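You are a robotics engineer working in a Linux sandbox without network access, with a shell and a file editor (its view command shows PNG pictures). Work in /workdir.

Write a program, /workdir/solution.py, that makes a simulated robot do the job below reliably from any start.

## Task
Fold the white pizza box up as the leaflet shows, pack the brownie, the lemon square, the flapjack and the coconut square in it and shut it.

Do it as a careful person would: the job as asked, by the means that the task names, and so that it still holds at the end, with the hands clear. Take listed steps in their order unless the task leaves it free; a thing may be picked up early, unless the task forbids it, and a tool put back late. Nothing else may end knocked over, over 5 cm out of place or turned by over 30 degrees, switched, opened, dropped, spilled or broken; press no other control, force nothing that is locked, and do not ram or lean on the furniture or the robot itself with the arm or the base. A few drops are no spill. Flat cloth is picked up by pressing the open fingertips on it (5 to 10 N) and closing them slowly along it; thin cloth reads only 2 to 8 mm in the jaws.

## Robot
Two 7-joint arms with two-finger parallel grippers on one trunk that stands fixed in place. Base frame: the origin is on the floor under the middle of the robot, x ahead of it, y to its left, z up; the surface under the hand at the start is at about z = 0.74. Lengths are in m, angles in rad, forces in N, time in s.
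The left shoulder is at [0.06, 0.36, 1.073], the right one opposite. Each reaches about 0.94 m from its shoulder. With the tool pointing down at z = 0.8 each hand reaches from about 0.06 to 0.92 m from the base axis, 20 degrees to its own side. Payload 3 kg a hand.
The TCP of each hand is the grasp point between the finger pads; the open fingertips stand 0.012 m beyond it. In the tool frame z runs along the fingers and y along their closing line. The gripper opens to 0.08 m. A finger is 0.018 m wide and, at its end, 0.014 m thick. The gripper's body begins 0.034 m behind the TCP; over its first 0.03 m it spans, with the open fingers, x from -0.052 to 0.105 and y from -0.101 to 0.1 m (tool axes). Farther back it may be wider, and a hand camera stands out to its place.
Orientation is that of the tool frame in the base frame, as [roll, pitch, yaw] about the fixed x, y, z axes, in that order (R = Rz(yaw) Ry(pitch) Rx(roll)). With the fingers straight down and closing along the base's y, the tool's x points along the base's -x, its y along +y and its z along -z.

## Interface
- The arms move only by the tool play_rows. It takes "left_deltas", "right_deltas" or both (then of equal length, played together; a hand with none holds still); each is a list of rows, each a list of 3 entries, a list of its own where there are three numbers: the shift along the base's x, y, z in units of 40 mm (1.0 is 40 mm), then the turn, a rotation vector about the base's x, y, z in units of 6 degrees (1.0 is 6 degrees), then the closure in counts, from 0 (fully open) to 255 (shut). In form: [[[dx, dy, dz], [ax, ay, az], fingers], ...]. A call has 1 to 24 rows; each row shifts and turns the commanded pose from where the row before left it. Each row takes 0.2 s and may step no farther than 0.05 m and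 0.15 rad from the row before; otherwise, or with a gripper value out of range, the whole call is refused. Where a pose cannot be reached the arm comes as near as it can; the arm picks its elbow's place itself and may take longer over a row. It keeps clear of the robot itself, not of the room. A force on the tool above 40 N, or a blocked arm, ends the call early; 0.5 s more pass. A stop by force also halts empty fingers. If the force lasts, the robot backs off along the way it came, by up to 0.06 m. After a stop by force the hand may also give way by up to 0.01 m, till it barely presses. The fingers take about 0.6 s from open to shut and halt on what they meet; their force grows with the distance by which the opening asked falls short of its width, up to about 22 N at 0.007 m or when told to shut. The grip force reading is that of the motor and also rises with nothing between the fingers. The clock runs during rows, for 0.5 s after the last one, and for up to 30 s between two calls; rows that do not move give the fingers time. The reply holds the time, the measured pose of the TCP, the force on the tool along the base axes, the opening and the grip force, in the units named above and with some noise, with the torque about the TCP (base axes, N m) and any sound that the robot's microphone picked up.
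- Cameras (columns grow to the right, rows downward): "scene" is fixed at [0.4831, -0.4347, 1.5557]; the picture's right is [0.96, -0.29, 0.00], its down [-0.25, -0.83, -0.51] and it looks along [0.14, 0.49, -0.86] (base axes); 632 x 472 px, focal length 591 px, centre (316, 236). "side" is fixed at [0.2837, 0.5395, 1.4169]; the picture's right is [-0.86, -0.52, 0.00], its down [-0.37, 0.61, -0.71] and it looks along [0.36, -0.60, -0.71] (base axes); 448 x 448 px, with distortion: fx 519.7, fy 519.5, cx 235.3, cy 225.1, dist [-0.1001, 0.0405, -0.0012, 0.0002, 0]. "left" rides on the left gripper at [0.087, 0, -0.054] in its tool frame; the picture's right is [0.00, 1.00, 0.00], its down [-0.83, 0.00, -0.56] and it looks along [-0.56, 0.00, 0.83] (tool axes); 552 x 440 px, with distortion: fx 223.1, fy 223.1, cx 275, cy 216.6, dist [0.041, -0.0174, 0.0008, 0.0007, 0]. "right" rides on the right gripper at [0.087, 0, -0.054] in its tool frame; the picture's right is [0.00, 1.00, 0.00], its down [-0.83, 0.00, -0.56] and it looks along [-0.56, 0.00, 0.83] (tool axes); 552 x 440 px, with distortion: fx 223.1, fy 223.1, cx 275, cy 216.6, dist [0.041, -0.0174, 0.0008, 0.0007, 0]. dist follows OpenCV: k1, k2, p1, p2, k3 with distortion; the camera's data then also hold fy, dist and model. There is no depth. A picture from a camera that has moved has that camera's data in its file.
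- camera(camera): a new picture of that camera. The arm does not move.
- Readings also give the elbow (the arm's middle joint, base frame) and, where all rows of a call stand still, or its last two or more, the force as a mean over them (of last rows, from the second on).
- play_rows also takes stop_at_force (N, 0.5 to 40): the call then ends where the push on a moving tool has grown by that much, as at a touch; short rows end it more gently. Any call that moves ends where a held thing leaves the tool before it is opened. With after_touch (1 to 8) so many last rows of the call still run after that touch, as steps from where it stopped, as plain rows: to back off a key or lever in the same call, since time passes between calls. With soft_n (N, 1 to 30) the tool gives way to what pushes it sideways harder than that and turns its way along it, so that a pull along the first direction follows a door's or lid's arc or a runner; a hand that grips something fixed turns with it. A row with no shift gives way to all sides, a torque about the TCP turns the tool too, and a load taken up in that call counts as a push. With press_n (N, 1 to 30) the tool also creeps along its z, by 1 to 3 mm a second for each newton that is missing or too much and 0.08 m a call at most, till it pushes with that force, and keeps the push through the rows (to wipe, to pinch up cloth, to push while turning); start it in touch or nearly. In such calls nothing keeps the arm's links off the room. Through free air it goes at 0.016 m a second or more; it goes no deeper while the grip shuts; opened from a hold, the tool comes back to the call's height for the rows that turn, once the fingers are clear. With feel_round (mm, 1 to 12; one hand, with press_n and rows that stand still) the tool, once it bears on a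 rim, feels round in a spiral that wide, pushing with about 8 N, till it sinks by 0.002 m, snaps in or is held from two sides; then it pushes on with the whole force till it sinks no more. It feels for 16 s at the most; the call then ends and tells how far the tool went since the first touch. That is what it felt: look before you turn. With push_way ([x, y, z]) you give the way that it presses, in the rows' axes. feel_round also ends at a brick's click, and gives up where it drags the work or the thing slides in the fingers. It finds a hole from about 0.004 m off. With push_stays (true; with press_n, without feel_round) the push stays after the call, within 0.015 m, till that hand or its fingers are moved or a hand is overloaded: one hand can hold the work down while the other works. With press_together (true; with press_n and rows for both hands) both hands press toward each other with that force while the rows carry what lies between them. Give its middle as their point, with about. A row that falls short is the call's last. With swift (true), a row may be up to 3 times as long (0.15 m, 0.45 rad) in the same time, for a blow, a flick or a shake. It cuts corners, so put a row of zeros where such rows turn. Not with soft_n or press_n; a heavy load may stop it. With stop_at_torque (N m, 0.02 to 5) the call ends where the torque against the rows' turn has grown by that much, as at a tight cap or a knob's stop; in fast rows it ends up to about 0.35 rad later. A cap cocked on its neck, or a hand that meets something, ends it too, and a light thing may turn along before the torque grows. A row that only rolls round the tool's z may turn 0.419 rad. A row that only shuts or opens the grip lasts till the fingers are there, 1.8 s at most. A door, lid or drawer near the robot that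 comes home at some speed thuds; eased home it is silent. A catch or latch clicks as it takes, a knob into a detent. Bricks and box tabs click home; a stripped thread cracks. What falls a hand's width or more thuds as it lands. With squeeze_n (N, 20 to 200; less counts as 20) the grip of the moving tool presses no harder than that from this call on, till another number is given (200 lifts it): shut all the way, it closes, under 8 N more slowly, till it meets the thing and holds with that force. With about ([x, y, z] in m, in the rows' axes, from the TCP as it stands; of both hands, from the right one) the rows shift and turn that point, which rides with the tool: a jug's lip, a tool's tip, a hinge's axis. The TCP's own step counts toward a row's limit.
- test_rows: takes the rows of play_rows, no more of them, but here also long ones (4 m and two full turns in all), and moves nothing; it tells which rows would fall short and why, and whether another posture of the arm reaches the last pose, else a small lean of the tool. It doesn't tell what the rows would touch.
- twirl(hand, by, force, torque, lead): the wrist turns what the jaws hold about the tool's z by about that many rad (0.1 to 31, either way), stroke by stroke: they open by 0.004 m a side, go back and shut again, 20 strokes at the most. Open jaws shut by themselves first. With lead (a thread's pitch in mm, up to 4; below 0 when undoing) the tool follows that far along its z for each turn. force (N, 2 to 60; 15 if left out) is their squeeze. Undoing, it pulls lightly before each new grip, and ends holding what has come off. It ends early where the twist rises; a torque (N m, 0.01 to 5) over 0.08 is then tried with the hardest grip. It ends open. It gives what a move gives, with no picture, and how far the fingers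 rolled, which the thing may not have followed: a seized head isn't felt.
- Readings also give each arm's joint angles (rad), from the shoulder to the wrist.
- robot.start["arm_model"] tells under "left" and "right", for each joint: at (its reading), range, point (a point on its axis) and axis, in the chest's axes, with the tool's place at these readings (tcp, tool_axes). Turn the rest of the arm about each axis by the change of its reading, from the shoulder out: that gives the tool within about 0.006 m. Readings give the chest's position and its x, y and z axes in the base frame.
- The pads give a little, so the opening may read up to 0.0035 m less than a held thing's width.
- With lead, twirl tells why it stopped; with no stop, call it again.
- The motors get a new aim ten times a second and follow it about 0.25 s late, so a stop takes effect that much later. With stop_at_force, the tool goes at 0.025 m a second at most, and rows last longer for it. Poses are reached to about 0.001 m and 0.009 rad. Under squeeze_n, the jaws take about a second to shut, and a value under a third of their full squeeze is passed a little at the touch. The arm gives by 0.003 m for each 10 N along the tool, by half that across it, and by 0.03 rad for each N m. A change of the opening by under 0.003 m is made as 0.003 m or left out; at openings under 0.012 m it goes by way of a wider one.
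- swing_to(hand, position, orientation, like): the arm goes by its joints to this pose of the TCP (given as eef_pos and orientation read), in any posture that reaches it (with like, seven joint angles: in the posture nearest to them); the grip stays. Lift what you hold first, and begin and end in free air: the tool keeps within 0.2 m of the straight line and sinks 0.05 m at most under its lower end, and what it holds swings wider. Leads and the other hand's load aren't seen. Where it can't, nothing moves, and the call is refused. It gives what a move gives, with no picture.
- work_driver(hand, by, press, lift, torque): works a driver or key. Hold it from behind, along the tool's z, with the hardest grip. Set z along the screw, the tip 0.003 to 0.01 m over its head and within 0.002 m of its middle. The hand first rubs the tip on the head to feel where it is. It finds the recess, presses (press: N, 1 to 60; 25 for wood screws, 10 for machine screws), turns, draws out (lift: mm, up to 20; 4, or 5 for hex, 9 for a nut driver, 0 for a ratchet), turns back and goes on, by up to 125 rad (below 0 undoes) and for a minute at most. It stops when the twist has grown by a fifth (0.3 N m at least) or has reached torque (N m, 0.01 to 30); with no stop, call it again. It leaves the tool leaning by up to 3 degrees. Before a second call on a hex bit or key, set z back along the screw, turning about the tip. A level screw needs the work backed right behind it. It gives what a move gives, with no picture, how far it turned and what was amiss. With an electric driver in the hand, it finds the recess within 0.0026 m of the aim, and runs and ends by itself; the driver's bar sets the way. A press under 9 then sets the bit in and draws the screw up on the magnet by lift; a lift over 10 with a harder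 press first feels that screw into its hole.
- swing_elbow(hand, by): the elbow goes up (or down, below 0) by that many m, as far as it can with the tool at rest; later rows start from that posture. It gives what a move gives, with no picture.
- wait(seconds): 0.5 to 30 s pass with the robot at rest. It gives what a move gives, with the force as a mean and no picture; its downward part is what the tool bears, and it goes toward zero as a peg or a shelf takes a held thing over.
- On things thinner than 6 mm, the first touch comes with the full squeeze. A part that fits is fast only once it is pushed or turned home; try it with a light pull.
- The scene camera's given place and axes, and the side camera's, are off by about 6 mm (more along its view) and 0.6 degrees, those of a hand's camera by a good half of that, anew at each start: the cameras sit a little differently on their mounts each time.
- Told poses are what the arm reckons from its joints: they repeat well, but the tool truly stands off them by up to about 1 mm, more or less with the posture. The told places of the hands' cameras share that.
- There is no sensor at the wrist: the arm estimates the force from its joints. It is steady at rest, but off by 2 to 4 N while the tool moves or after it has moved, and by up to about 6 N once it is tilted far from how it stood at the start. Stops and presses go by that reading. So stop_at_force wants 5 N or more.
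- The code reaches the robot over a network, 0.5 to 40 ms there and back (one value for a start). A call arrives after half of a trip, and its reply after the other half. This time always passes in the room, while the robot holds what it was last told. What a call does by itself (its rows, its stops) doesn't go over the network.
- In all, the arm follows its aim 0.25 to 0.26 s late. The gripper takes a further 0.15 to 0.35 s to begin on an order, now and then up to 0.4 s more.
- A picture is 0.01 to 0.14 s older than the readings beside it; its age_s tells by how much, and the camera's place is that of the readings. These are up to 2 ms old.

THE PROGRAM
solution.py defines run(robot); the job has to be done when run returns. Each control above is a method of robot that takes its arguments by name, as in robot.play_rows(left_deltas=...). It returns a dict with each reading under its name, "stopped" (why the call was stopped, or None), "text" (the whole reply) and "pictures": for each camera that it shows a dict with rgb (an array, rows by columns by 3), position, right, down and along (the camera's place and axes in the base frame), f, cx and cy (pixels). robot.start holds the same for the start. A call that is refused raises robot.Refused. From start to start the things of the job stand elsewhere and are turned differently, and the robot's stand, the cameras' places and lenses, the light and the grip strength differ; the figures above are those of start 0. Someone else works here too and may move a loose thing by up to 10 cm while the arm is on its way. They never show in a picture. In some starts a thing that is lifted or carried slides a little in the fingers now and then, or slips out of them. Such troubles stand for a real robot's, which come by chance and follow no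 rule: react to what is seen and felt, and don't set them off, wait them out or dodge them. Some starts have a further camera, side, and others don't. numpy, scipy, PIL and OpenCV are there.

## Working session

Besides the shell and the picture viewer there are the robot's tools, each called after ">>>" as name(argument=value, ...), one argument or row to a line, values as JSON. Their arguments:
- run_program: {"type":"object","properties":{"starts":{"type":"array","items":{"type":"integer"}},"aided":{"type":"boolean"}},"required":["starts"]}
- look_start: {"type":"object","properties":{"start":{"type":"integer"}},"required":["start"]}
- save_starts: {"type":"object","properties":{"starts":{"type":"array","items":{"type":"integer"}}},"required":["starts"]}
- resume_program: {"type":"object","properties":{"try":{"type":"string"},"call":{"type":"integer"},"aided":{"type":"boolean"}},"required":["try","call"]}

Start 0 reads:
t: 0.0
left_eef_pos: [0.6185, 0.2993, 1.071]
left_orientation: [3.142, 0.0, 3.141]
left_force: [0.0, 0.0, 0.0]
left_torque: [0.0, 0.0, 0.0]
left_opening: 0.0799
left_grasp_force: 0.0
left_joint angles: [0.045, 0.044, 0.063, 2.016, -0.002, 1.082, 0.11]
left_elbow: [0.1561, 0.3499, 1.385]
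right_eef_pos: [0.5021, -0.2396, 0.9918]
right_orientation: [-3.141, 0.0, 3.14]
right_force: [0.0, 0.0, 0.0]
right_torque: [0.0, 0.0, 0.0]
right_opening: 0.0799
right_grasp_force: 0.0
right_joint angles: [0.182, -0.159, 0.086, 2.473, 0.019, 0.827, 0.253]
right_elbow: [0.0889, -0.348, 1.3979]
chest position: [-0.0001, -0.0, 1.073]
chest axes: [[1.0, 0.0, 0.0], [0.0, 1.0, 0.0], [0.0, 0.0, 1.0]]
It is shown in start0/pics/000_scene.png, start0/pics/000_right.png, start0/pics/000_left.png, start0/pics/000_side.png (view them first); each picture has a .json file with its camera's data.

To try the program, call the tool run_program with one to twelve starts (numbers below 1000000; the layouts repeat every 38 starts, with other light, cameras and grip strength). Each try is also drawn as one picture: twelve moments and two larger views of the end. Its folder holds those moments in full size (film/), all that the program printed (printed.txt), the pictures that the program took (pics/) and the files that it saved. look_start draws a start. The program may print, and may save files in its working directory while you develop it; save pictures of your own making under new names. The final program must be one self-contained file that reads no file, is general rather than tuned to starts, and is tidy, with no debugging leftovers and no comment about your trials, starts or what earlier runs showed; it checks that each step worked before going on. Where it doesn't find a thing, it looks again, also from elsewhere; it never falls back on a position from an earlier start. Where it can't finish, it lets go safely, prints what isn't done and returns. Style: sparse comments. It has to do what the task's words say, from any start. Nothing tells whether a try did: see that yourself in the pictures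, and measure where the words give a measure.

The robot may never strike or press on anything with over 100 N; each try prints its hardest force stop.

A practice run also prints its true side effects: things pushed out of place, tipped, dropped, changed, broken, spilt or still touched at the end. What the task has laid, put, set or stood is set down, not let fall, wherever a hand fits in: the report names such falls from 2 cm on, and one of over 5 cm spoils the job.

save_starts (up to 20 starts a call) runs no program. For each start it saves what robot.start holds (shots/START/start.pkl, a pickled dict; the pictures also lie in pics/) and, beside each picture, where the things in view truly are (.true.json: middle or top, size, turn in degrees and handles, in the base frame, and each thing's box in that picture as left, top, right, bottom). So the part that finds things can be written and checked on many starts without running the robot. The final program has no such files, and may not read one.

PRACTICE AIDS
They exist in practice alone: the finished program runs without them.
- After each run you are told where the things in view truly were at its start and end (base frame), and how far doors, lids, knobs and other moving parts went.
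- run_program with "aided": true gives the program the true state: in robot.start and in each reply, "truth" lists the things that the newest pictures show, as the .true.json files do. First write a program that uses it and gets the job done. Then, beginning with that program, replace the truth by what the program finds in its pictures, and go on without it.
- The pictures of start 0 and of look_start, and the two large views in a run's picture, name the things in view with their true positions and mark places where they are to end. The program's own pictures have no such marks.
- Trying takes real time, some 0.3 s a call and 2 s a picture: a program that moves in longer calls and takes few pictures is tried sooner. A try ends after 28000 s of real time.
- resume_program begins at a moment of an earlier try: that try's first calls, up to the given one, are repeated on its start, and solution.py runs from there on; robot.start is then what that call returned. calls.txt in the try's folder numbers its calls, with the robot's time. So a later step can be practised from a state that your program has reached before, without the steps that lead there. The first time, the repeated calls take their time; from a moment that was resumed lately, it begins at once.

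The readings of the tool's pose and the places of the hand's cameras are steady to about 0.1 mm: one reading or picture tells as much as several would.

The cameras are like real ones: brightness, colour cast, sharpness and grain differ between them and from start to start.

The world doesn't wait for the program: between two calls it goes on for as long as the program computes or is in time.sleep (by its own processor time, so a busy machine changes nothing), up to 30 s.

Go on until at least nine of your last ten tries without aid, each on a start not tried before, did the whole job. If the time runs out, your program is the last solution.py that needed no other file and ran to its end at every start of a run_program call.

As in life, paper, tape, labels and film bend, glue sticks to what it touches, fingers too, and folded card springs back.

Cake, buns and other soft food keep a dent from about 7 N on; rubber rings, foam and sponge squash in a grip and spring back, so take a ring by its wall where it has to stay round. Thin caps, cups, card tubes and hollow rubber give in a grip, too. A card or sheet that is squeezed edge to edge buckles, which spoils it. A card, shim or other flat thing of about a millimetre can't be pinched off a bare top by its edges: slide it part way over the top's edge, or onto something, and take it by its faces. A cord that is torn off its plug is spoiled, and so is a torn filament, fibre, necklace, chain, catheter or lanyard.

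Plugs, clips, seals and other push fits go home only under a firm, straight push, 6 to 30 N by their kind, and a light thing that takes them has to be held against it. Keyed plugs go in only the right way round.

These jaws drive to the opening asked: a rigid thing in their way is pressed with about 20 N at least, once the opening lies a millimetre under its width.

```bash
cd /workdir; ls -laR . | head -50; cat start0/pics/*.json; nproc; free -g; python3 -V
```

```text
.:
total 16
drwxr-xr-x  4 agent agent 4096 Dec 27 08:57 .
drwxr-xr-x 22 root  root  4096 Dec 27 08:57 ..
drwxr-xr-x  2 agent agent 4096 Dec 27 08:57 pics
drwxr-xr-x  3 agent agent 4096 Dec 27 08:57 start0

./pics:
total 8
drwxr-xr-x 2 agent agent 4096 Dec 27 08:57 .
drwxr-xr-x 4 agent agent 4096 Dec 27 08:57 ..

./start0:
total 12
drwxr-xr-x 3 agent agent 4096 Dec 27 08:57 .
drwxr-xr-x 4 agent agent 4096 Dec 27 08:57 ..
drwxr-xr-x 2 agent agent 4096 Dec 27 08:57 pics

./start0/pics:
total 1436
drwxr-xr-x 2 agent agent   4096 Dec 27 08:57 .
drwxr-xr-x 3 agent agent   4096 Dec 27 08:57 ..
-rw-r--r-- 1 agent agent    273 Jan  1  1970 000_left.json
-rw-r--r-- 1 agent agent 316929 Jan  1  1970 000_left.png
-rw-r--r-- 1 agent agent    272 Jan  1  1970 000_right.json
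-rw-r--r-- 1 agent agent 294670 Jan  1  1970 000_right.png
-rw-r--r-- 1 agent agent    197 Jan  1  1970 000_scene.json
-rw-r--r-- 1 agent agent 514131 Jan  1  1970 000_scene.png
-rw-r--r-- 1 agent agent    278 Jan  1  1970 000_side.json
-rw-r--r-- 1 agent agent 315328 Jan  1  1970 000_side.png
{"position": [0.5308, 0.2996, 1.1243], "right": [0.0019, 1.0, -0.0012], "down": [0.8268, -0.0009, 0.5626], "along": [0.5626, -0.002, -0.8268], "f": 223.1, "cx": 275.0, "cy": 216.6, "fy": 223.1, "dist": [0.041, -0.0174, 0.0008, 0.0007, 0], "model": "radial", "age_s": 0.042}{"position": [0.4165, -0.239, 1.0462], "right": [0.0026, 1.0, 0.0005], "down": [0.8268, -0.0024, 0.5625], "along": [0.5625, -0.001, -0.8268], "f": 223.1, "cx": 275.0, "cy": 216.6, "fy": 223.1, "dist": [0.041, -0.0174, 0.0008, 0.0007, 0], "model": "radial", "age_s": 0.022}{"position": [0.4831, -0.4347, 1.5557], "right": [0.9584, -0.2853, 0.0], "down": [-0.2457, -0.8255, -0.5081], "along": [0.145, 0.487, -0.8613], "f": 591.4, "cx": 316.0, "cy": 236.0, "age_s": 0.052}{"position": [0.2837, 0.5395, 1.4169], "right": [-0.8565, -0.5161, 0.0], "down": [-0.3658, 0.6069, -0.7056], "along": [0.3642, -0.6043, -0.7086], "f": 519.7, "cx": 235.3, "cy": 225.1, "fy": 519.5, "dist": [-0.1001, 0.0405, -0.0012, 0.0002, 0], "model": "radial", "age_s": 0.054}2
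               total        used        free      shared  buff/cache   available
Mem:               3           0           3           0           0           3
Swap:              0           0           0
Python 3.13.15
```

View /workdir/start0/pics/000_scene.png

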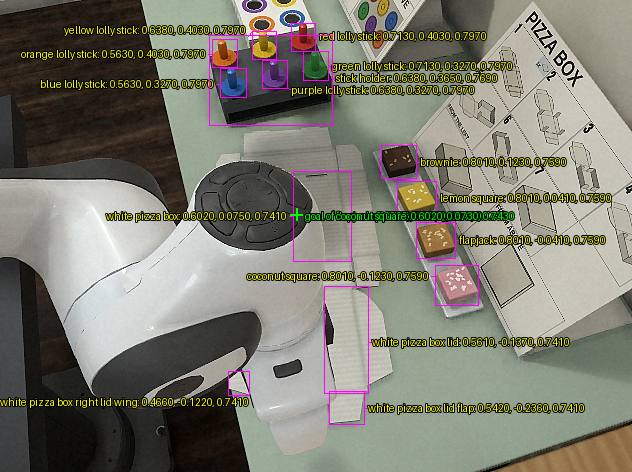

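View /workdir/start0/pics/000_right.png

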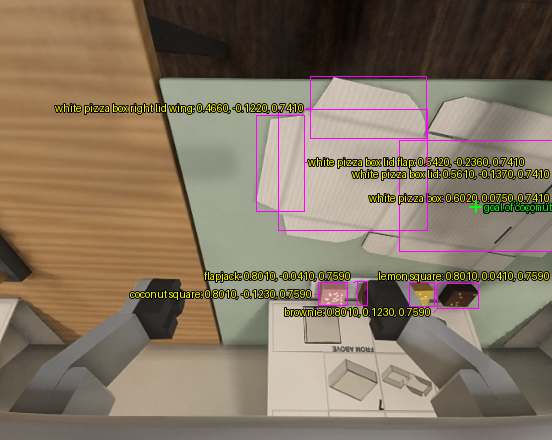

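View /workdir/start0/pics/000_left.png

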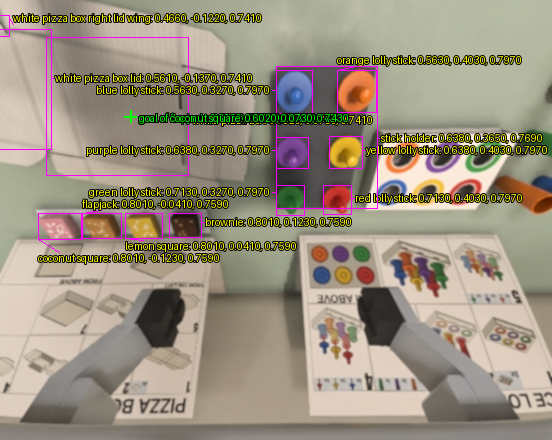

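View /workdir/start0/pics/000_side.png

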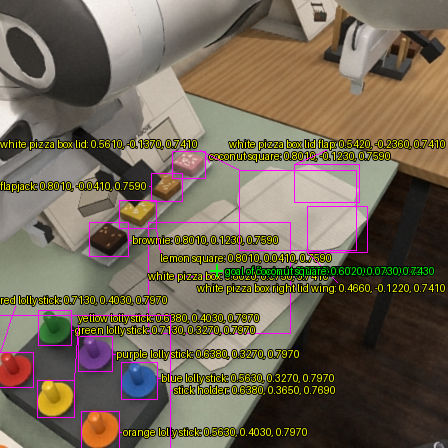

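>>> save_starts(
  starts=[0,1,2,3,4,5,6,7,8,9,10,11,12,13,14,15,16,17,18,19],
)

```text
shots/0: start.pkl, pics/000_scene.true.json, pics/000_right.true.json, pics/000_left.true.json, pics/000_side.true.json
shots/1: start.pkl, pics/000_scene.true.json, pics/000_right.true.json, pics/000_left.true.json, pics/000_side.true.json
shots/2: start.pkl, pics/000_scene.true.json, pics/000_right.true.json, pics/000_left.true.json, pics/000_side.true.json
shots/3: start.pkl, pics/000_scene.true.json, pics/000_right.true.json, pics/000_left.true.json, pics/000_side.true.json
shots/4: start.pkl, pics/000_scene.true.json, pics/000_right.true.json, pics/000_left.true.json, pics/000_side.true.json
shots/5: start.pkl, pics/000_scene.true.json, pics/000_right.true.json, pics/000_left.true.json, pics/000_side.true.json
shots/6: start.pkl, pics/000_scene.true.json, pics/000_right.true.json, pics/000_left.true.json, pics/000_side.true.json
shots/7: start.pkl, pics/000_scene.true.json, pics/000_right.true.json, pics/000_left.true.json, pics/000_side.true.json
shots/8: start.pkl, pics/000_scene.true.json, pics/000_right.true.json, pics/000_left.true.json, pics/000_side.true.json
shots/9: start.pkl, pics/000_scene.true.json, pics/000_right.true.json, pics/000_left.true.json, pics/000_side.true.json
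shots/10: start.pkl, pics/000_scene.true.json, pics/000_right.true.json, pics/000_left.true.json, pics/000_side.true.json
shots/11: start.pkl, pics/000_scene.true.json, pics/000_right.true.json, pics/000_left.true.json, pics/000_side.true.json
shots/12: start.pkl, pics/000_scene.true.json, pics/000_right.true.json, pics/000_left.true.json, pics/000_side.true.json
shots/13: start.pkl, pics/000_scene.true.json, pics/000_right.true.json, pics/000_left.true.json, pics/000_side.true.json
shots/14: start.pkl, pics/000_scene.true.json, pics/000_right.true.json, pics/000_left.true.json, pics/000_side.true.json
shots/15: start.pkl, pics/000_scene.true.json, pics/000_right.true.json, pics/000_left.true.json, pics/000_side.true.json
shots/16: start.pkl, pics/000_scene.true.json, pics/000_right.true.json, pics/000_left.true.json, pics/000_side.true.json
shots/17: start.pkl, pics/000_scene.true.json, pics/000_right.true.json, pics/000_left.true.json, pics/000_side.true.json
shots/18: start.pkl, pics/000_scene.true.json, pics/000_right.true.json, pics/000_left.true.json, pics/000_side.true.json
shots/19: start.pkl, pics/000_scene.true.json, pics/000_right.true.json, pics/000_left.true.json, pics/000_side.true.json
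```

>>> save_starts(
  starts=[20,21,22,23,24,25,26,27,28,29,30,31,32,33,34,35,36,37],
)

```text
shots/20: start.pkl, pics/000_scene.true.json, pics/000_right.true.json, pics/000_left.true.json, pics/000_side.true.json
shots/21: start.pkl, pics/000_scene.true.json, pics/000_right.true.json, pics/000_left.true.json, pics/000_side.true.json
shots/22: start.pkl, pics/000_scene.true.json, pics/000_right.true.json, pics/000_left.true.json, pics/000_side.true.json
shots/23: start.pkl, pics/000_scene.true.json, pics/000_right.true.json, pics/000_left.true.json, pics/000_side.true.json
shots/24: start.pkl, pics/000_scene.true.json, pics/000_right.true.json, pics/000_left.true.json, pics/000_side.true.json
shots/25: start.pkl, pics/000_scene.true.json, pics/000_right.true.json, pics/000_left.true.json, pics/000_side.true.json
shots/26: start.pkl, pics/000_scene.true.json, pics/000_right.true.json, pics/000_left.true.json, pics/000_side.true.json
shots/27: start.pkl, pics/000_scene.true.json, pics/000_right.true.json, pics/000_left.true.json, pics/000_side.true.json
shots/28: start.pkl, pics/000_scene.true.json, pics/000_right.true.json, pics/000_left.true.json, pics/000_side.true.json
shots/29: start.pkl, pics/000_scene.true.json, pics/000_right.true.json, pics/000_left.true.json, pics/000_side.true.json
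shots/30: start.pkl, pics/000_scene.true.json, pics/000_right.true.json, pics/000_left.true.json, pics/000_side.true.json
shots/31: start.pkl, pics/000_scene.true.json, pics/000_right.true.json, pics/000_left.true.json, pics/000_side.true.json
shots/32: start.pkl, pics/000_scene.true.json, pics/000_right.true.json, pics/000_left.true.json, pics/000_side.true.json
shots/33: start.pkl, pics/000_scene.true.json, pics/000_right.true.json, pics/000_left.true.json, pics/000_side.true.json
shots/34: start.pkl, pics/000_scene.true.json, pics/000_right.true.json, pics/000_left.true.json, pics/000_side.true.json
shots/35: start.pkl, pics/000_scene.true.json, pics/000_right.true.json, pics/000_left.true.json, pics/000_side.true.json
shots/36: start.pkl, pics/000_scene.true.json, pics/000_right.true.json, pics/000_left.true.json, pics/000_side.true.json
shots/37: start.pkl, pics/000_scene.true.json, pics/000_right.true.json, pics/000_left.true.json, pics/000_side.true.json
```

```bash
cd /workdir; cat shots/0/pics/000_scene.true.json; echo; ls shots/0/pics; python3 -c "
import pickle
s=pickle.load(open('shots/0/start.pkl','rb'))
for k,v in s.items():
    if k!='pictures': print(k, v)
print({k:{kk:(vv if kk!='rgb' else vv.shape) for kk,vv in v.items()} for k,v in s['pictures'].items()})
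"; pip list 2>/dev/null
```

```text
{"time_s": 0.0, "things": [{"name": "white pizza box", "centre": [0.602, 0.075, 0.741], "size": [0.163, 0.173, 0.003], "yaw": 169.0, "tilt": 0, "foot_top_z": [0.74, 0.743], "box": [293, 171, 351, 261]}, {"name": "brownie", "centre": [0.801, 0.123, 0.759], "size": [0.048, 0.048, 0.022], "yaw": -92.0, "tilt": 0, "foot_top_z": [0.748, 0.77], "box": [381, 145, 416, 178]}, {"name": "white pizza box inside", "top": [0.602, 0.073, 0.743], "size": [0.136, 0.136], "yaw": 169.0}, {"name": "lemon square", "centre": [0.801, 0.041, 0.759], "size": [0.048, 0.048, 0.022], "yaw": -88.0, "tilt": 0, "foot_top_z": [0.748, 0.77], "box": [397, 181, 436, 217]}, {"name": "flapjack", "centre": [0.801, -0.041, 0.759], "size": [0.048, 0.048, 0.022], "yaw": -93.0, "tilt": 0, "foot_top_z": [0.748, 0.77], "box": [416, 222, 455, 258]}, {"name": "coconut square", "centre": [0.801, -0.123, 0.759], "size": [0.048, 0.048, 0.022], "yaw": -89.0, "tilt": 0, "foot_top_z": [0.748, 0.77], "box": [435, 265, 478, 305]}, {"name": "white pizza box lid flap", "centre": [0.542, -0.236, 0.741], "handles": [[0.539, -0.249, 0.741]], "moves": "turns", "axis": [-0.98, 0.19, 0.0], "pivot": [0.545, -0.217, 0.741], "now": 0.0, "shut_open": [90.0, 0.0], "box": [329, 391, 364, 424]}, {"name": "purple lolly stick", "centre": [0.638, 0.327, 0.797], "size": [0.045, 0.044, 0.097], "yaw": -90.0, "tilt": 0, "foot_top_z": [0.749, 0.846], "box": [262, 60, 287, 88]}, {"name": "blue lolly stick", "centre": [0.563, 0.327, 0.797], "size": [0.045, 0.044, 0.097], "yaw": -90.0, "tilt": 0, "foot_top_z": [0.749, 0.846], "box": [220, 68, 246, 97]}, {"name": "white pizza box lid", "centre": [0.561, -0.137, 0.741], "moves": "turns", "axis": [-0.98, 0.19, 0.0], "pivot": [0.576, -0.057, 0.741], "now": 0.0, "shut_open":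 [90.0, 0.0], "box": [324, 286, 368, 393]}, {"name": "white pizza box right lid wing", "centre": [0.466, -0.122, 0.741], "handles": [[0.451, -0.13, 0.741]], "moves": "turns", "axis": [0.19, 0.98, 0.0], "pivot": [0.485, -0.123, 0.741], "now": 0.0, "shut_open": [90.0, 0.0], "box": [228, 371, 249, 395]}, {"name": "green lolly stick", "centre": [0.713, 0.327, 0.797], "size": [0.045, 0.044, 0.097], "yaw": -90.0, "tilt": 0, "foot_top_z": [0.749, 0.846], "box": [303, 51, 328, 80]}, {"name": "yellow lolly stick", "centre": [0.638, 0.403, 0.797], "size": [0.045, 0.044, 0.097], "yaw": -90.0, "tilt": 0, "foot_top_z": [0.749, 0.846], "box": [252, 31, 276, 59]}, {"name": "orange lolly stick", "centre": [0.563, 0.403, 0.797], "size": [0.045, 0.044, 0.097], "yaw": -90.0, "tilt": 0, "foot_top_z": [0.749, 0.846], "box": [212, 39, 237, 67]}, {"name": "red lolly stick", "centre": [0.713, 0.403, 0.797], "size": [0.045, 0.044, 0.097], "yaw": -90.0, "tilt": 0, "foot_top_z": [0.749, 0.846], "box": [291, 23, 315, 51]}, {"name": "stick holder", "centre": [0.638, 0.365, 0.769], "size": [0.12, 0.2, 0.058], "yaw": -90.0, "tilt": 0, "foot_top_z": [0.74, 0.798], "box": [209, 35, 332, 125]}]}
000_left.json
000_left.png
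000_left.true.json
000_right.json
000_right.png
000_right.true.json
000_scene.json
000_scene.png
000_scene.true.json
000_side.json
000_side.png
000_side.true.json
stopped None
text t: 0.0
left_eef_pos: [0.6185, 0.2993, 1.071]
left_orientation: [3.142, 0.0, 3.141]
left_force: [0.0, 0.0, 0.0]
left_torque: [0.0, 0.0, 0.0]
left_opening: 0.0799
left_grasp_force: 0.0
left_joint angles: [0.045, 0.044, 0.063, 2.016, -0.002, 1.082, 0.11]
left_elbow: [0.1561, 0.3499, 1.385]
right_eef_pos: [0.5021, -0.2396, 0.9918]
right_orientation: [-3.141, 0.0, 3.14]
right_force: [0.0, 0.0, 0.0]
right_torque: [0.0, 0.0, 0.0]
right_opening: 0.0799
right_grasp_force: 0.0
right_joint angles: [0.182, -0.159, 0.086, 2.473, 0.019, 0.827, 0.253]
right_elbow: [0.0889, -0.348, 1.3979]
chest position: [-0.0001, -0.0, 1.073]
chest axes: [[1.0, 0.0, 0.0], [0.0, 1.0, 0.0], [0.0, 0.0, 1.0]]
t 0.0
left_eef_pos [0.6185, 0.2993, 1.071]
left_orientation [3.142, 0.0, 3.141]
left_force [0.0, 0.0, 0.0]
left_torque [0.0, 0.0, 0.0]
left_opening 0.0799
left_grasp_force 0.0
left_joint angles [0.045, 0.044, 0.063, 2.016, -0.002, 1.082, 0.11]
left_elbow [0.1561, 0.3499, 1.385]
right_eef_pos [0.5021, -0.2396, 0.9918]
right_orientation [-3.141, 0.0, 3.14]
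right_force [0.0, 0.0, 0.0]
right_torque [0.0, 0.0, 0.0]
right_opening 0.0799
right_grasp_force 0.0
right_joint angles [0.182, -0.159, 0.086, 2.473, 0.019, 0.827, 0.253]
right_elbow [0.0889, -0.348, 1.3979]
chest position [-0.0001, -0.0, 1.073]
chest axes [[1.0, 0.0, 0.0], [0.0, 1.0, 0.0], [0.0, 0.0, 1.0]]
arm_model {'left': {'at': [0.04625, 0.04328, 0.06248, 2.01586, -0.00227, 1.08263, 0.10926], 'range': [[-2.86234, 2.86234], [-1.72788, 1.72788], [-2.86234, 2.86234], [0.10472, 3.03687], [-2.86234, 2.86234], [-0.57596, 3.12414], [-3.64774, 2.07694]], 'point': [[0.06, 0.36, 0.0], [0.06, 0.36, 0.0], [0.0736, 0.3594, 0.3157], [0.1556, 0.3504, 0.3121], [0.5311, 0.3091, 0.2049], [0.5311, 0.3091, 0.2049], [0.6186, 0.2994, 0.0979]], 'axis': [[0.0, 0.0, -1.0], [0.0462, 0.9989, 0.0], [-0.0432, 0.002, -0.9991], [0.1085, 0.9941, -0.0027], [-0.8778, 0.0971, 0.4691], [0.1096, 0.994, -0.0007], [0.0002, 0.0007, 1.0]], 'slides': [False, False, False, False, False, False, False], 'tcp': [0.6186, 0.2993, -0.0021], 'tool_axes': [[-1.0, 0.0006, 0.0002], [0.0006, 1.0, -0.0007], [-0.0002, -0.0007, -1.0]]}, 'right': {'at': [0.18064, -0.15917, 0.08482, 2.47261, 0.01937, 0.82781, 0.25272], 'range': [[-2.86234, 2.86234], [-1.72788, 1.72788], [-2.86234, 2.86234], [0.10472, 3.03687], [-2.86234, 2.86234], [-0.57596, 3.12414], [-3.64774, 2.07694]], 'point': [[0.06, -0.36, 0.0], [0.06, -0.36, 0.0], [0.0107, -0.369, 0.312], [0.0893, -0.3475, 0.325], [0.4168, -0.2616, 0.126], [0.4168, -0.2616, 0.126], [0.502, -0.2397, 0.0189]], 'axis': [[0.0, 0.0, 1.0], [-0.1797, 0.9837, 0.0], [-0.1559, -0.0285, 0.9874], [-0.2613, 0.9652, -0.0134], [0.7131, 0.1837, -0.6766], [-0.2487, 0.9686, 0.0008], [-0.0004, 0.0008, -1.0]], 'slides': [False, False, False, False, False, False, False], 'tcp': [0.502, -0.2396, -0.0811],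 'tool_axes': [[-1.0, 0.0014, 0.0004], [0.0014, 1.0, 0.0008], [-0.0004, 0.0008, -1.0]]}}
{'scene': {'position': array([ 0.4831, -0.4347,  1.5557]), 'right': array([ 0.9584, -0.2853,  0.    ]), 'down': array([-0.2457, -0.8255, -0.5081]), 'along': array([ 0.145 ,  0.487 , -0.8613]), 'f': 591.4, 'cx': 316.0, 'cy': 236.0, 'age_s': 0.052, 'rgb': (472, 632, 3)}, 'right': {'position': array([ 0.4165, -0.239 ,  1.0462]), 'right': array([2.6e-03, 1.0e+00, 5.0e-04]), 'down': array([ 0.8268, -0.0024,  0.5625]), 'along': array([ 0.5625, -0.001 , -0.8268]), 'f': 223.1, 'cx': 275.0, 'cy': 216.6, 'fy': 223.1, 'dist': array([ 0.041 , -0.0174,  0.0008,  0.0007,  0.    ]), 'model': 'radial', 'age_s': 0.022, 'rgb': (440, 552, 3)}, 'left': {'position': array([0.5308, 0.2996, 1.1243]), 'right': array([ 0.0019,  1.    , -0.0012]), 'down': array([ 0.8268, -0.0009,  0.5626]), 'along': array([ 0.5626, -0.002 , -0.8268]), 'f': 223.1, 'cx': 275.0, 'cy': 216.6, 'fy': 223.1, 'dist': array([ 0.041 , -0.0174,  0.0008,  0.0007,  0.    ]), 'model': 'radial', 'age_s': 0.042, 'rgb': (440, 552, 3)}, 'side': {'position': array([0.2837, 0.5395, 1.4169]), 'right': array([-0.8565, -0.5161,  0.    ]), 'down': array([-0.3658,  0.6069, -0.7056]), 'along': array([ 0.3642, -0.6043, -0.7086]), 'f': 519.7, 'cx': 235.3, 'cy': 225.1, 'fy': 519.5, 'dist': array([-0.1001,  0.0405, -0.0012,  0.0002,  0.    ]), 'model': 'radial', 'age_s': 0.054, 'rgb': (448, 448, 3)}}
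```

```bash
cd /workdir; python3 -c "
import pickle, numpy as np, cv2
for name,rng in (('a',range(0,12)),('b',range(12,24)),('c',range(24,38))):
    ims=[]
    for i in rng:
        s=pickle.load(open(f'shots/{i}/start.pkl','rb'))
        im=s['pictures']['scene']['rgb'][:,:,::-1].copy()
        im=cv2.resize(im,(480,360))
        cv2.putText(im,str(i),(5,25),0,0.9,(0,0,255),2)
        ims.append(im)
    while len(ims)%4: ims.append(np.zeros_like(ims[0]))
    cv2.imwrite(f'pics/scenes_{name}.png',np.vstack([np.hstack(ims[j:j+4]) for j in range(0,len(ims),4)]))
"
```

```text
(no output)
```

View /workdir/pics/scenes_a.png

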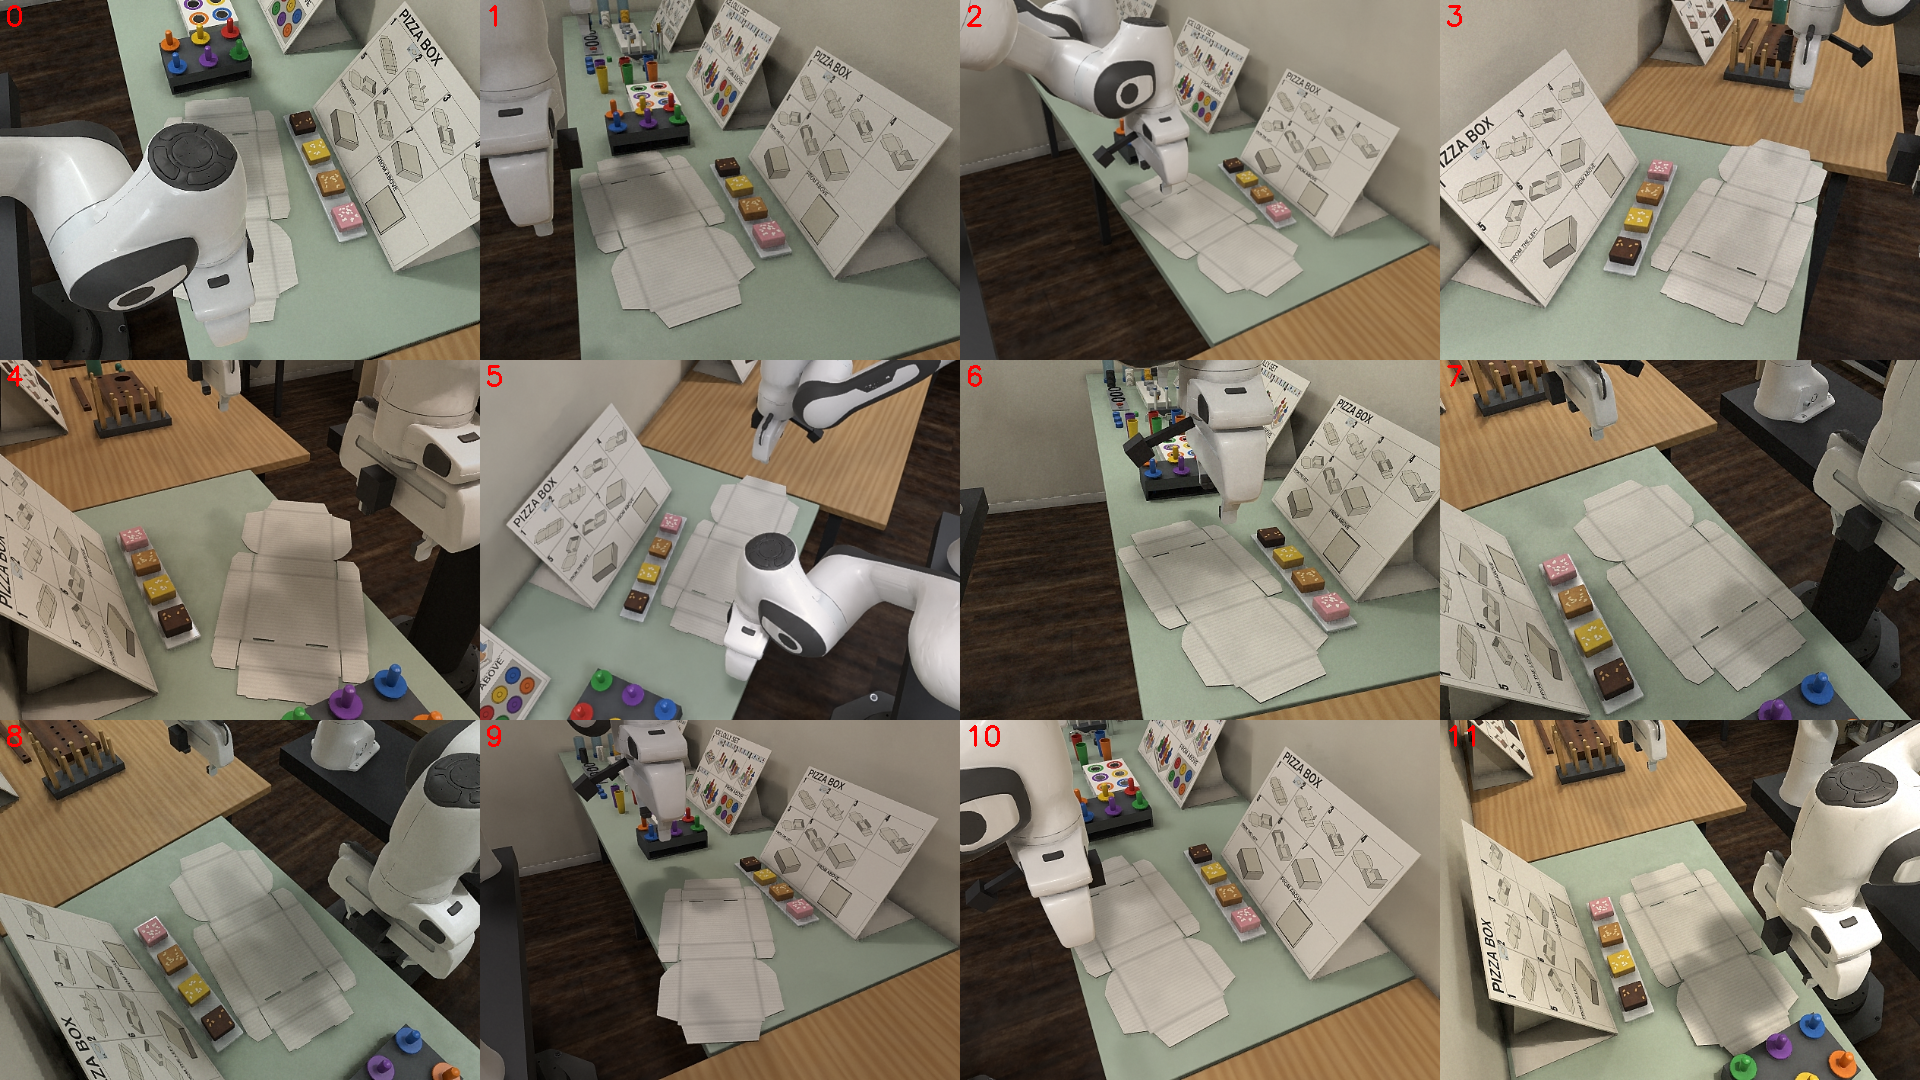

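```bash
cd /workdir; python3 -c "
import json,glob,pickle
for i in range(38):
    th={}
    for f in glob.glob(f'shots/{i}/pics/*.true.json'):
        for t in json.load(open(f))['things']: th[t['name']]=t
    s=pickle.load(open(f'shots/{i}/start.pkl','rb'))
    b=th.get('white pizza box')
    print(i,b['centre'],b['size'],b['yaw'],[ (th[n]['centre'],th[n]['yaw']) if n in th else None for n in ('brownie','lemon square','flapjack','coconut square')], th['brownie']['size'], list(s['pictures']), s['chest position'])
allth={}
for i in range(38):
    for f in glob.glob(f'shots/{i}/pics/*.true.json'):
        for t in json.load(open(f))['things']: allth.setdefault(t['name'],set()).add(i)
for k,v in allth.items(): print(k,len(v))
"; python3 -c "import numpy, scipy, cv2, PIL; print(numpy.__version__, scipy.__version__, cv2.__version__)"; python3 -c "import matplotlib"; python3 -c "import mujoco"
```

```text
0 [0.602, 0.075, 0.741] [0.163, 0.173, 0.003] 169.0 [([0.801, 0.123, 0.759], -92.0), ([0.801, 0.041, 0.759], -88.0), ([0.801, -0.041, 0.759], -93.0), ([0.801, -0.123, 0.759], -89.0)] [0.048, 0.048, 0.022] ['scene', 'right', 'left', 'side'] [-0.0001, -0.0, 1.073]
1 [0.644, 0.006, 0.741] [0.163, 0.173, 0.003] -174.0 [([0.836, 0.047, 0.759], -92.0), ([0.836, -0.035, 0.759], -88.0), ([0.836, -0.117, 0.759], -93.0), ([0.836, -0.199, 0.759], -90.0)] [0.048, 0.048, 0.022] ['scene', 'right', 'left', 'side'] [0.0001, -0.0, 1.0731]
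2 [0.686, 0.015, 0.741] [0.163, 0.173, 0.003] -168.0 [([0.896, 0.128, 0.759], -95.0), ([0.89, 0.046, 0.759], -92.0), ([0.885, -0.036, 0.759], -97.0), ([0.879, -0.118, 0.759], -93.0)] [0.048, 0.048, 0.022] ['scene', 'right', 'left', 'side'] [0.0, -0.0002, 1.0731]
3 [0.629, -0.181, 0.742] [0.163, 0.173, 0.003] 172.0 [([0.816, -0.06, 0.759], -87.0), ([0.823, -0.142, 0.759], -83.0), ([0.83, -0.224, 0.759], -88.0), ([0.836, -0.305, 0.759], -85.0)] [0.048, 0.048, 0.022] ['scene', 'right', 'left', 'side'] [-0.0003, 0.0001, 1.0729]
4 [0.633, 0.098, 0.741] [0.163, 0.173, 0.003] 148.0 [([0.84, 0.051, 0.759], -90.0), ([0.842, -0.03, 0.759], -86.0), ([0.844, -0.112, 0.759], -92.0), ([0.847, -0.194, 0.759], -88.0)] [0.048, 0.048, 0.022] ['scene', 'right', 'left', 'side'] [0.0001, 0.0, 1.0732]
5 [0.642, -0.058, 0.742] [0.163, 0.173, 0.003] -177.0 [([0.805, 0.115, 0.759], -84.0), ([0.815, 0.034, 0.759], -81.0), ([0.825, -0.048, 0.759], -86.0), ([0.836, -0.129, 0.759], -82.0)] [0.048, 0.048, 0.022] ['scene', 'right', 'left', 'side'] [-0.0, -0.0, 1.0729]
6 [0.642, -0.022, 0.742] [0.163, 0.173, 0.003] -167.0 [([0.826, 0.032, 0.759], -87.0), ([0.832, -0.05, 0.759], -84.0), ([0.838, -0.131, 0.759], -89.0), ([0.845, -0.213, 0.759], -85.0)] [0.048, 0.048, 0.022] ['scene', 'right', 'left', 'side'] [-0.0, 0.0, 1.0731]
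7 [0.578, 0.056, 0.741] [0.163, 0.173, 0.003] -175.0 [([0.794, 0.142, 0.759], -94.0), ([0.791, 0.06, 0.759], -90.0), ([0.788, -0.022, 0.759], -95.0), ([0.785, -0.104, 0.759], -91.0)] [0.048, 0.048, 0.022] ['scene', 'right', 'left', 'side'] [-0.0001, 0.0, 1.073]
8 [0.665, 0.03, 0.741] [0.163, 0.173, 0.003] 170.0 [([0.845, 0.079, 0.759], -94.0), ([0.842, -0.002, 0.759], -90.0), ([0.838, -0.084, 0.759], -95.0), ([0.835, -0.166, 0.759], -92.0)] [0.048, 0.048, 0.022] ['scene', 'right', 'left', 'side'] [0.0, -0.0001, 1.073]
9 [0.596, -0.155, 0.741] [0.163, 0.173, 0.003] 157.0 [([0.793, 0.022, 0.759], -92.0), ([0.793, -0.06, 0.759], -88.0), ([0.793, -0.142, 0.759], -93.0), ([0.793, -0.224, 0.759], -89.0)] [0.048, 0.048, 0.022] ['scene', 'right', 'left', 'side'] [-0.0002, 0.0001, 1.073]
10 [0.618, 0.069, 0.741] [0.163, 0.173, 0.003] -173.0 [([0.85, 0.17, 0.759], -92.0), ([0.85, 0.088, 0.759], -88.0), ([0.85, 0.006, 0.759], -93.0), ([0.849, -0.076, 0.759], -90.0)] [0.048, 0.048, 0.022] ['scene', 'right', 'left', 'side'] [0.0, -0.0, 1.0731]
11 [0.609, -0.023, 0.742] [0.163, 0.173, 0.003] 2.0 [([0.794, 0.12, 0.759], -92.0), ([0.793, 0.038, 0.759], -89.0), ([0.791, -0.044, 0.759], -94.0), ([0.79, -0.126, 0.759], -90.0)] [0.048, 0.048, 0.022] ['scene', 'right', 'left', 'side'] [0.0001, -0.0001, 1.0729]
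12 [0.67, 0.044, 0.741] [0.163, 0.173, 0.003] 174.0 [([0.841, 0.038, 0.759], -94.0), ([0.838, -0.044, 0.759], -90.0), ([0.835, -0.125, 0.759], -95.0), ([0.832, -0.207, 0.759], -92.0)] [0.048, 0.048, 0.022] ['scene', 'right', 'left', 'side'] [-0.0001, -0.0001, 1.0732]
13 [0.615, 0.084, 0.741] [0.163, 0.173, 0.003] 177.0 [([0.801, 0.123, 0.759], -92.0), ([0.801, 0.041, 0.759], -88.0), ([0.801, -0.041, 0.759], -93.0), ([0.801, -0.123, 0.759], -89.0)] [0.048, 0.048, 0.022] ['scene', 'right', 'left', 'side'] [0.0001, -0.0, 1.073]
14 [0.621, -0.019, 0.742] [0.163, 0.173, 0.003] 168.0 [([0.787, 0.015, 0.761], 87.0), ([0.789, 0.097, 0.761], 91.0), ([0.791, 0.179, 0.761], 85.0), ([0.793, 0.261, 0.761], 89.0)] [0.048, 0.048, 0.022] ['scene', 'right', 'left', 'side'] [0.0001, -0.0, 1.0731]
15 [0.57, 0.03, 0.741] [0.163, 0.173, 0.003] 154.0 [([0.796, 0.121, 0.759], -92.0), ([0.796, 0.039, 0.759], -88.0), ([0.795, -0.043, 0.759], -94.0), ([0.794, -0.125, 0.759], -90.0)] [0.048, 0.048, 0.022] ['scene', 'right', 'left', 'side'] [-0.0002, -0.0002, 1.073]
16 [0.615, 0.062, 0.742] [0.163, 0.173, 0.003] 167.0 [([0.797, 0.153, 0.759], -95.0), ([0.793, 0.071, 0.759], -91.0), ([0.788, -0.011, 0.759], -96.0), ([0.783, -0.093, 0.759], -93.0)] [0.048, 0.048, 0.022] ['scene', 'right', 'left', 'side'] [0.0, -0.0001, 1.0729]
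17 [0.642, 0.058, 0.741] [0.163, 0.173, 0.003] -173.0 [([0.835, -0.003, 0.759], -91.0), ([0.835, -0.085, 0.759], -88.0), ([0.836, -0.167, 0.759], -93.0), ([0.836, -0.249, 0.759], -89.0)] [0.048, 0.048, 0.022] ['scene', 'right', 'left', 'side'] [0.0001, -0.0, 1.073]
18 [0.549, 0.034, 0.742] [0.163, 0.173, 0.003] -176.0 [([0.763, 0.112, 0.759], -86.0), ([0.771, 0.031, 0.759], -82.0), ([0.78, -0.051, 0.759], -87.0), ([0.788, -0.132, 0.759], -84.0)] [0.048, 0.048, 0.022] ['scene', 'right', 'left', 'side'] [-0.0001, 0.0001, 1.073]
19 [0.627, -0.068, 0.741] [0.163, 0.173, 0.003] 157.0 [([0.844, 0.077, 0.759], -92.0), ([0.844, -0.005, 0.759], -88.0), ([0.844, -0.087, 0.759], -93.0), ([0.845, -0.169, 0.759], -89.0)] [0.048, 0.048, 0.022] ['scene', 'right', 'left', 'side'] [-0.0002, -0.0001, 1.073]
20 [0.645, -0.042, 0.741] [0.163, 0.173, 0.003] 164.0 [([0.845, 0.179, 0.759], -90.0), ([0.847, 0.097, 0.759], -87.0), ([0.848, 0.015, 0.759], -92.0), ([0.85, -0.067, 0.759], -88.0)] [0.048, 0.048, 0.022] ['scene', 'right', 'left', 'side'] [0.0001, 0.0001, 1.0731]
21 [0.559, -0.015, 0.742] [0.163, 0.173, 0.003] 177.0 [([0.766, -0.078, 0.759], -96.0), ([0.76, -0.16, 0.759], -92.0), ([0.753, -0.242, 0.759], -98.0), ([0.747, -0.323, 0.759], -94.0)] [0.048, 0.048, 0.022] ['scene', 'right', 'left', 'side'] [-0.0001, 0.0, 1.0731]
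22 [0.662, 0.076, 0.741] [0.163, 0.173, 0.003] 180.0 [([0.848, 0.147, 0.759], -93.0), ([0.847, 0.065, 0.759], -89.0), ([0.845, -0.017, 0.759], -94.0), ([0.844, -0.099, 0.759], -90.0)] [0.048, 0.048, 0.022] ['scene', 'right', 'left', 'side'] [-0.0, -0.0, 1.0729]
23 [0.576, 0.027, 0.741] [0.163, 0.173, 0.003] 159.0 [([0.788, 0.161, 0.759], -93.0), ([0.787, 0.079, 0.759], -89.0), ([0.785, -0.003, 0.759], -94.0), ([0.783, -0.085, 0.759], -91.0)] [0.048, 0.048, 0.022] ['scene', 'right', 'left', 'side'] [0.0001, 0.0, 1.073]
24 [0.593, -0.075, 0.741] [0.163, 0.173, 0.003] 170.0 [([0.786, 0.011, 0.759], -90.0), ([0.789, -0.071, 0.759], -86.0), ([0.791, -0.153, 0.759], -92.0), ([0.793, -0.235, 0.759], -88.0)] [0.048, 0.048, 0.022] ['scene', 'right', 'left', 'side'] [0.0002, -0.0, 1.0729]
25 [0.617, -0.068, 0.742] [0.163, 0.173, 0.003] -167.0 [([0.788, 0.06, 0.759], -83.0), ([0.8, -0.021, 0.759], -79.0), ([0.813, -0.102, 0.759], -84.0), ([0.825, -0.183, 0.759], -81.0)] [0.048, 0.048, 0.022] ['scene', 'right', 'left', 'side'] [0.0, 0.0002, 1.073]
26 [0.586, -0.096, 0.741] [0.163, 0.173, 0.003] 172.0 [([0.795, 0.097, 0.759], -94.0), ([0.791, 0.015, 0.759], -90.0), ([0.787, -0.066, 0.759], -96.0), ([0.783, -0.148, 0.759], -92.0)] [0.048, 0.048, 0.022] ['scene', 'right', 'left', 'side'] [-0.0001, -0.0, 1.0729]
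27 [0.604, -0.005, 0.741] [0.163, 0.173, 0.003] 168.0 [([0.794, 0.126, 0.759], -93.0), ([0.791, 0.044, 0.759], -90.0), ([0.789, -0.038, 0.759], -95.0), ([0.787, -0.12, 0.759], -91.0)] [0.048, 0.048, 0.022] ['scene', 'right', 'left', 'side'] [-0.0, -0.0001, 1.073]
28 [0.6, -0.016, 0.742] [0.163, 0.173, 0.003] -6.0 [([0.791, 0.114, 0.759], -93.0), ([0.789, 0.032, 0.759], -89.0), ([0.787, -0.05, 0.759], -95.0), ([0.785, -0.132, 0.759], -91.0)] [0.048, 0.048, 0.022] ['scene', 'right', 'left', 'side'] [-0.0003, 0.0001, 1.073]
29 [0.607, 0.027, 0.741] [0.163, 0.173, 0.003] 179.0 [([0.798, 0.124, 0.759], -93.0), ([0.795, 0.042, 0.759], -90.0), ([0.793, -0.04, 0.759], -95.0), ([0.79, -0.121, 0.759], -91.0)] [0.048, 0.048, 0.022] ['scene', 'right', 'left', 'side'] [-0.0001, 0.0001, 1.073]
30 [0.598, -0.03, 0.741] [0.163, 0.173, 0.003] -173.0 [([0.784, 0.118, 0.759], -92.0), ([0.784, 0.036, 0.759], -88.0), ([0.784, -0.046, 0.759], -93.0), ([0.784, -0.128, 0.759], -90.0)] [0.048, 0.048, 0.022] ['scene', 'right', 'left', 'side'] [0.0, 0.0001, 1.073]
31 [0.619, 0.076, 0.741] [0.163, 0.173, 0.003] 158.0 [([0.837, 0.134, 0.759], -91.0), ([0.837, 0.052, 0.759], -88.0), ([0.837, -0.03, 0.759], -93.0), ([0.838, -0.112, 0.759], -89.0)] [0.048, 0.048, 0.022] ['scene', 'right', 'left', 'side'] [-0.0001, -0.0001, 1.0729]
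32 [0.585, -0.038, 0.742] [0.163, 0.173, 0.003] 163.0 [([0.789, 0.281, 0.759], -90.0), ([0.791, 0.199, 0.759], -86.0), ([0.793, 0.117, 0.759], -92.0), ([0.795, 0.035, 0.759], -88.0)] [0.048, 0.048, 0.022] ['scene', 'right', 'left', 'side'] [0.0001, -0.0003, 1.073]
33 [0.603, -0.066, 0.742] [0.163, 0.173, 0.003] 175.0 [([0.79, 0.135, 0.759], -90.0), ([0.793, 0.053, 0.759], -86.0), ([0.795, -0.029, 0.759], -91.0), ([0.798, -0.111, 0.759], -88.0)] [0.048, 0.048, 0.022] ['scene', 'right', 'left', 'side'] [-0.0001, -0.0, 1.0731]
34 [0.574, 0.095, 0.742] [0.163, 0.173, 0.003] 177.0 [([0.76, 0.329, 0.759], -86.0), ([0.768, 0.247, 0.759], -82.0), ([0.776, 0.166, 0.759], -88.0), ([0.784, 0.084, 0.759], -84.0)] [0.048, 0.048, 0.022] ['scene', 'right', 'left', 'side'] [-0.0001, 0.0001, 1.073]
35 [0.567, 0.127, 0.741] [0.163, 0.173, 0.003] 169.0 [([0.794, 0.248, 0.759], -94.0), ([0.791, 0.166, 0.759], -90.0), ([0.788, 0.085, 0.759], -96.0), ([0.784, 0.003, 0.759], -92.0)] [0.048, 0.048, 0.022] ['scene', 'right', 'left', 'side'] [0.0001, 0.0001, 1.073]
36 [0.598, -0.018, 0.742] [0.163, 0.173, 0.003] -178.0 [([0.77, 0.124, 0.759], -93.0), ([0.768, 0.042, 0.759], -90.0), ([0.765, -0.04, 0.759], -95.0), ([0.763, -0.122, 0.759], -91.0)] [0.048, 0.048, 0.022] ['scene', 'right', 'left', 'side'] [0.0001, -0.0001, 1.073]
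37 [0.556, 0.006, 0.741] [0.163, 0.173, 0.003] -172.0 [([0.793, 0.12, 0.759], -93.0), ([0.79, 0.038, 0.759], -90.0), ([0.788, -0.044, 0.759], -95.0), ([0.785, -0.126, 0.759], -91.0)] [0.048, 0.048, 0.022] ['scene', 'right', 'left', 'side'] [0.0001, -0.0, 1.0728]
white pizza box 38
brownie 38
white pizza box inside 38
lemon square 38
flapjack 38
coconut square 38
white pizza box lid flap 25
purple lolly stick 36
blue lolly stick 37
white pizza box lid 26
white pizza box right lid wing 22
green lolly stick 23
yellow lolly stick 26
orange lolly stick 32
red lolly stick 13
stick holder 19
white pizza box right back ear 14
white pizza box inner wall 22
white pizza box right front ear 16
white pizza box wall top 16
white pizza box front wall 12
white pizza box back wall 14
white pizza box left lid wing 15
white pizza box left back ear 5
white pizza box right side 5
white pizza box left side 1
white pizza box left front ear 1
2.3.5 1.16.1 4.12.0Traceback (most recent call last):
  File "<string>", line 1, in <module>
    import matplotlib
ModuleNotFoundError: No module named 'matplotlib'
```

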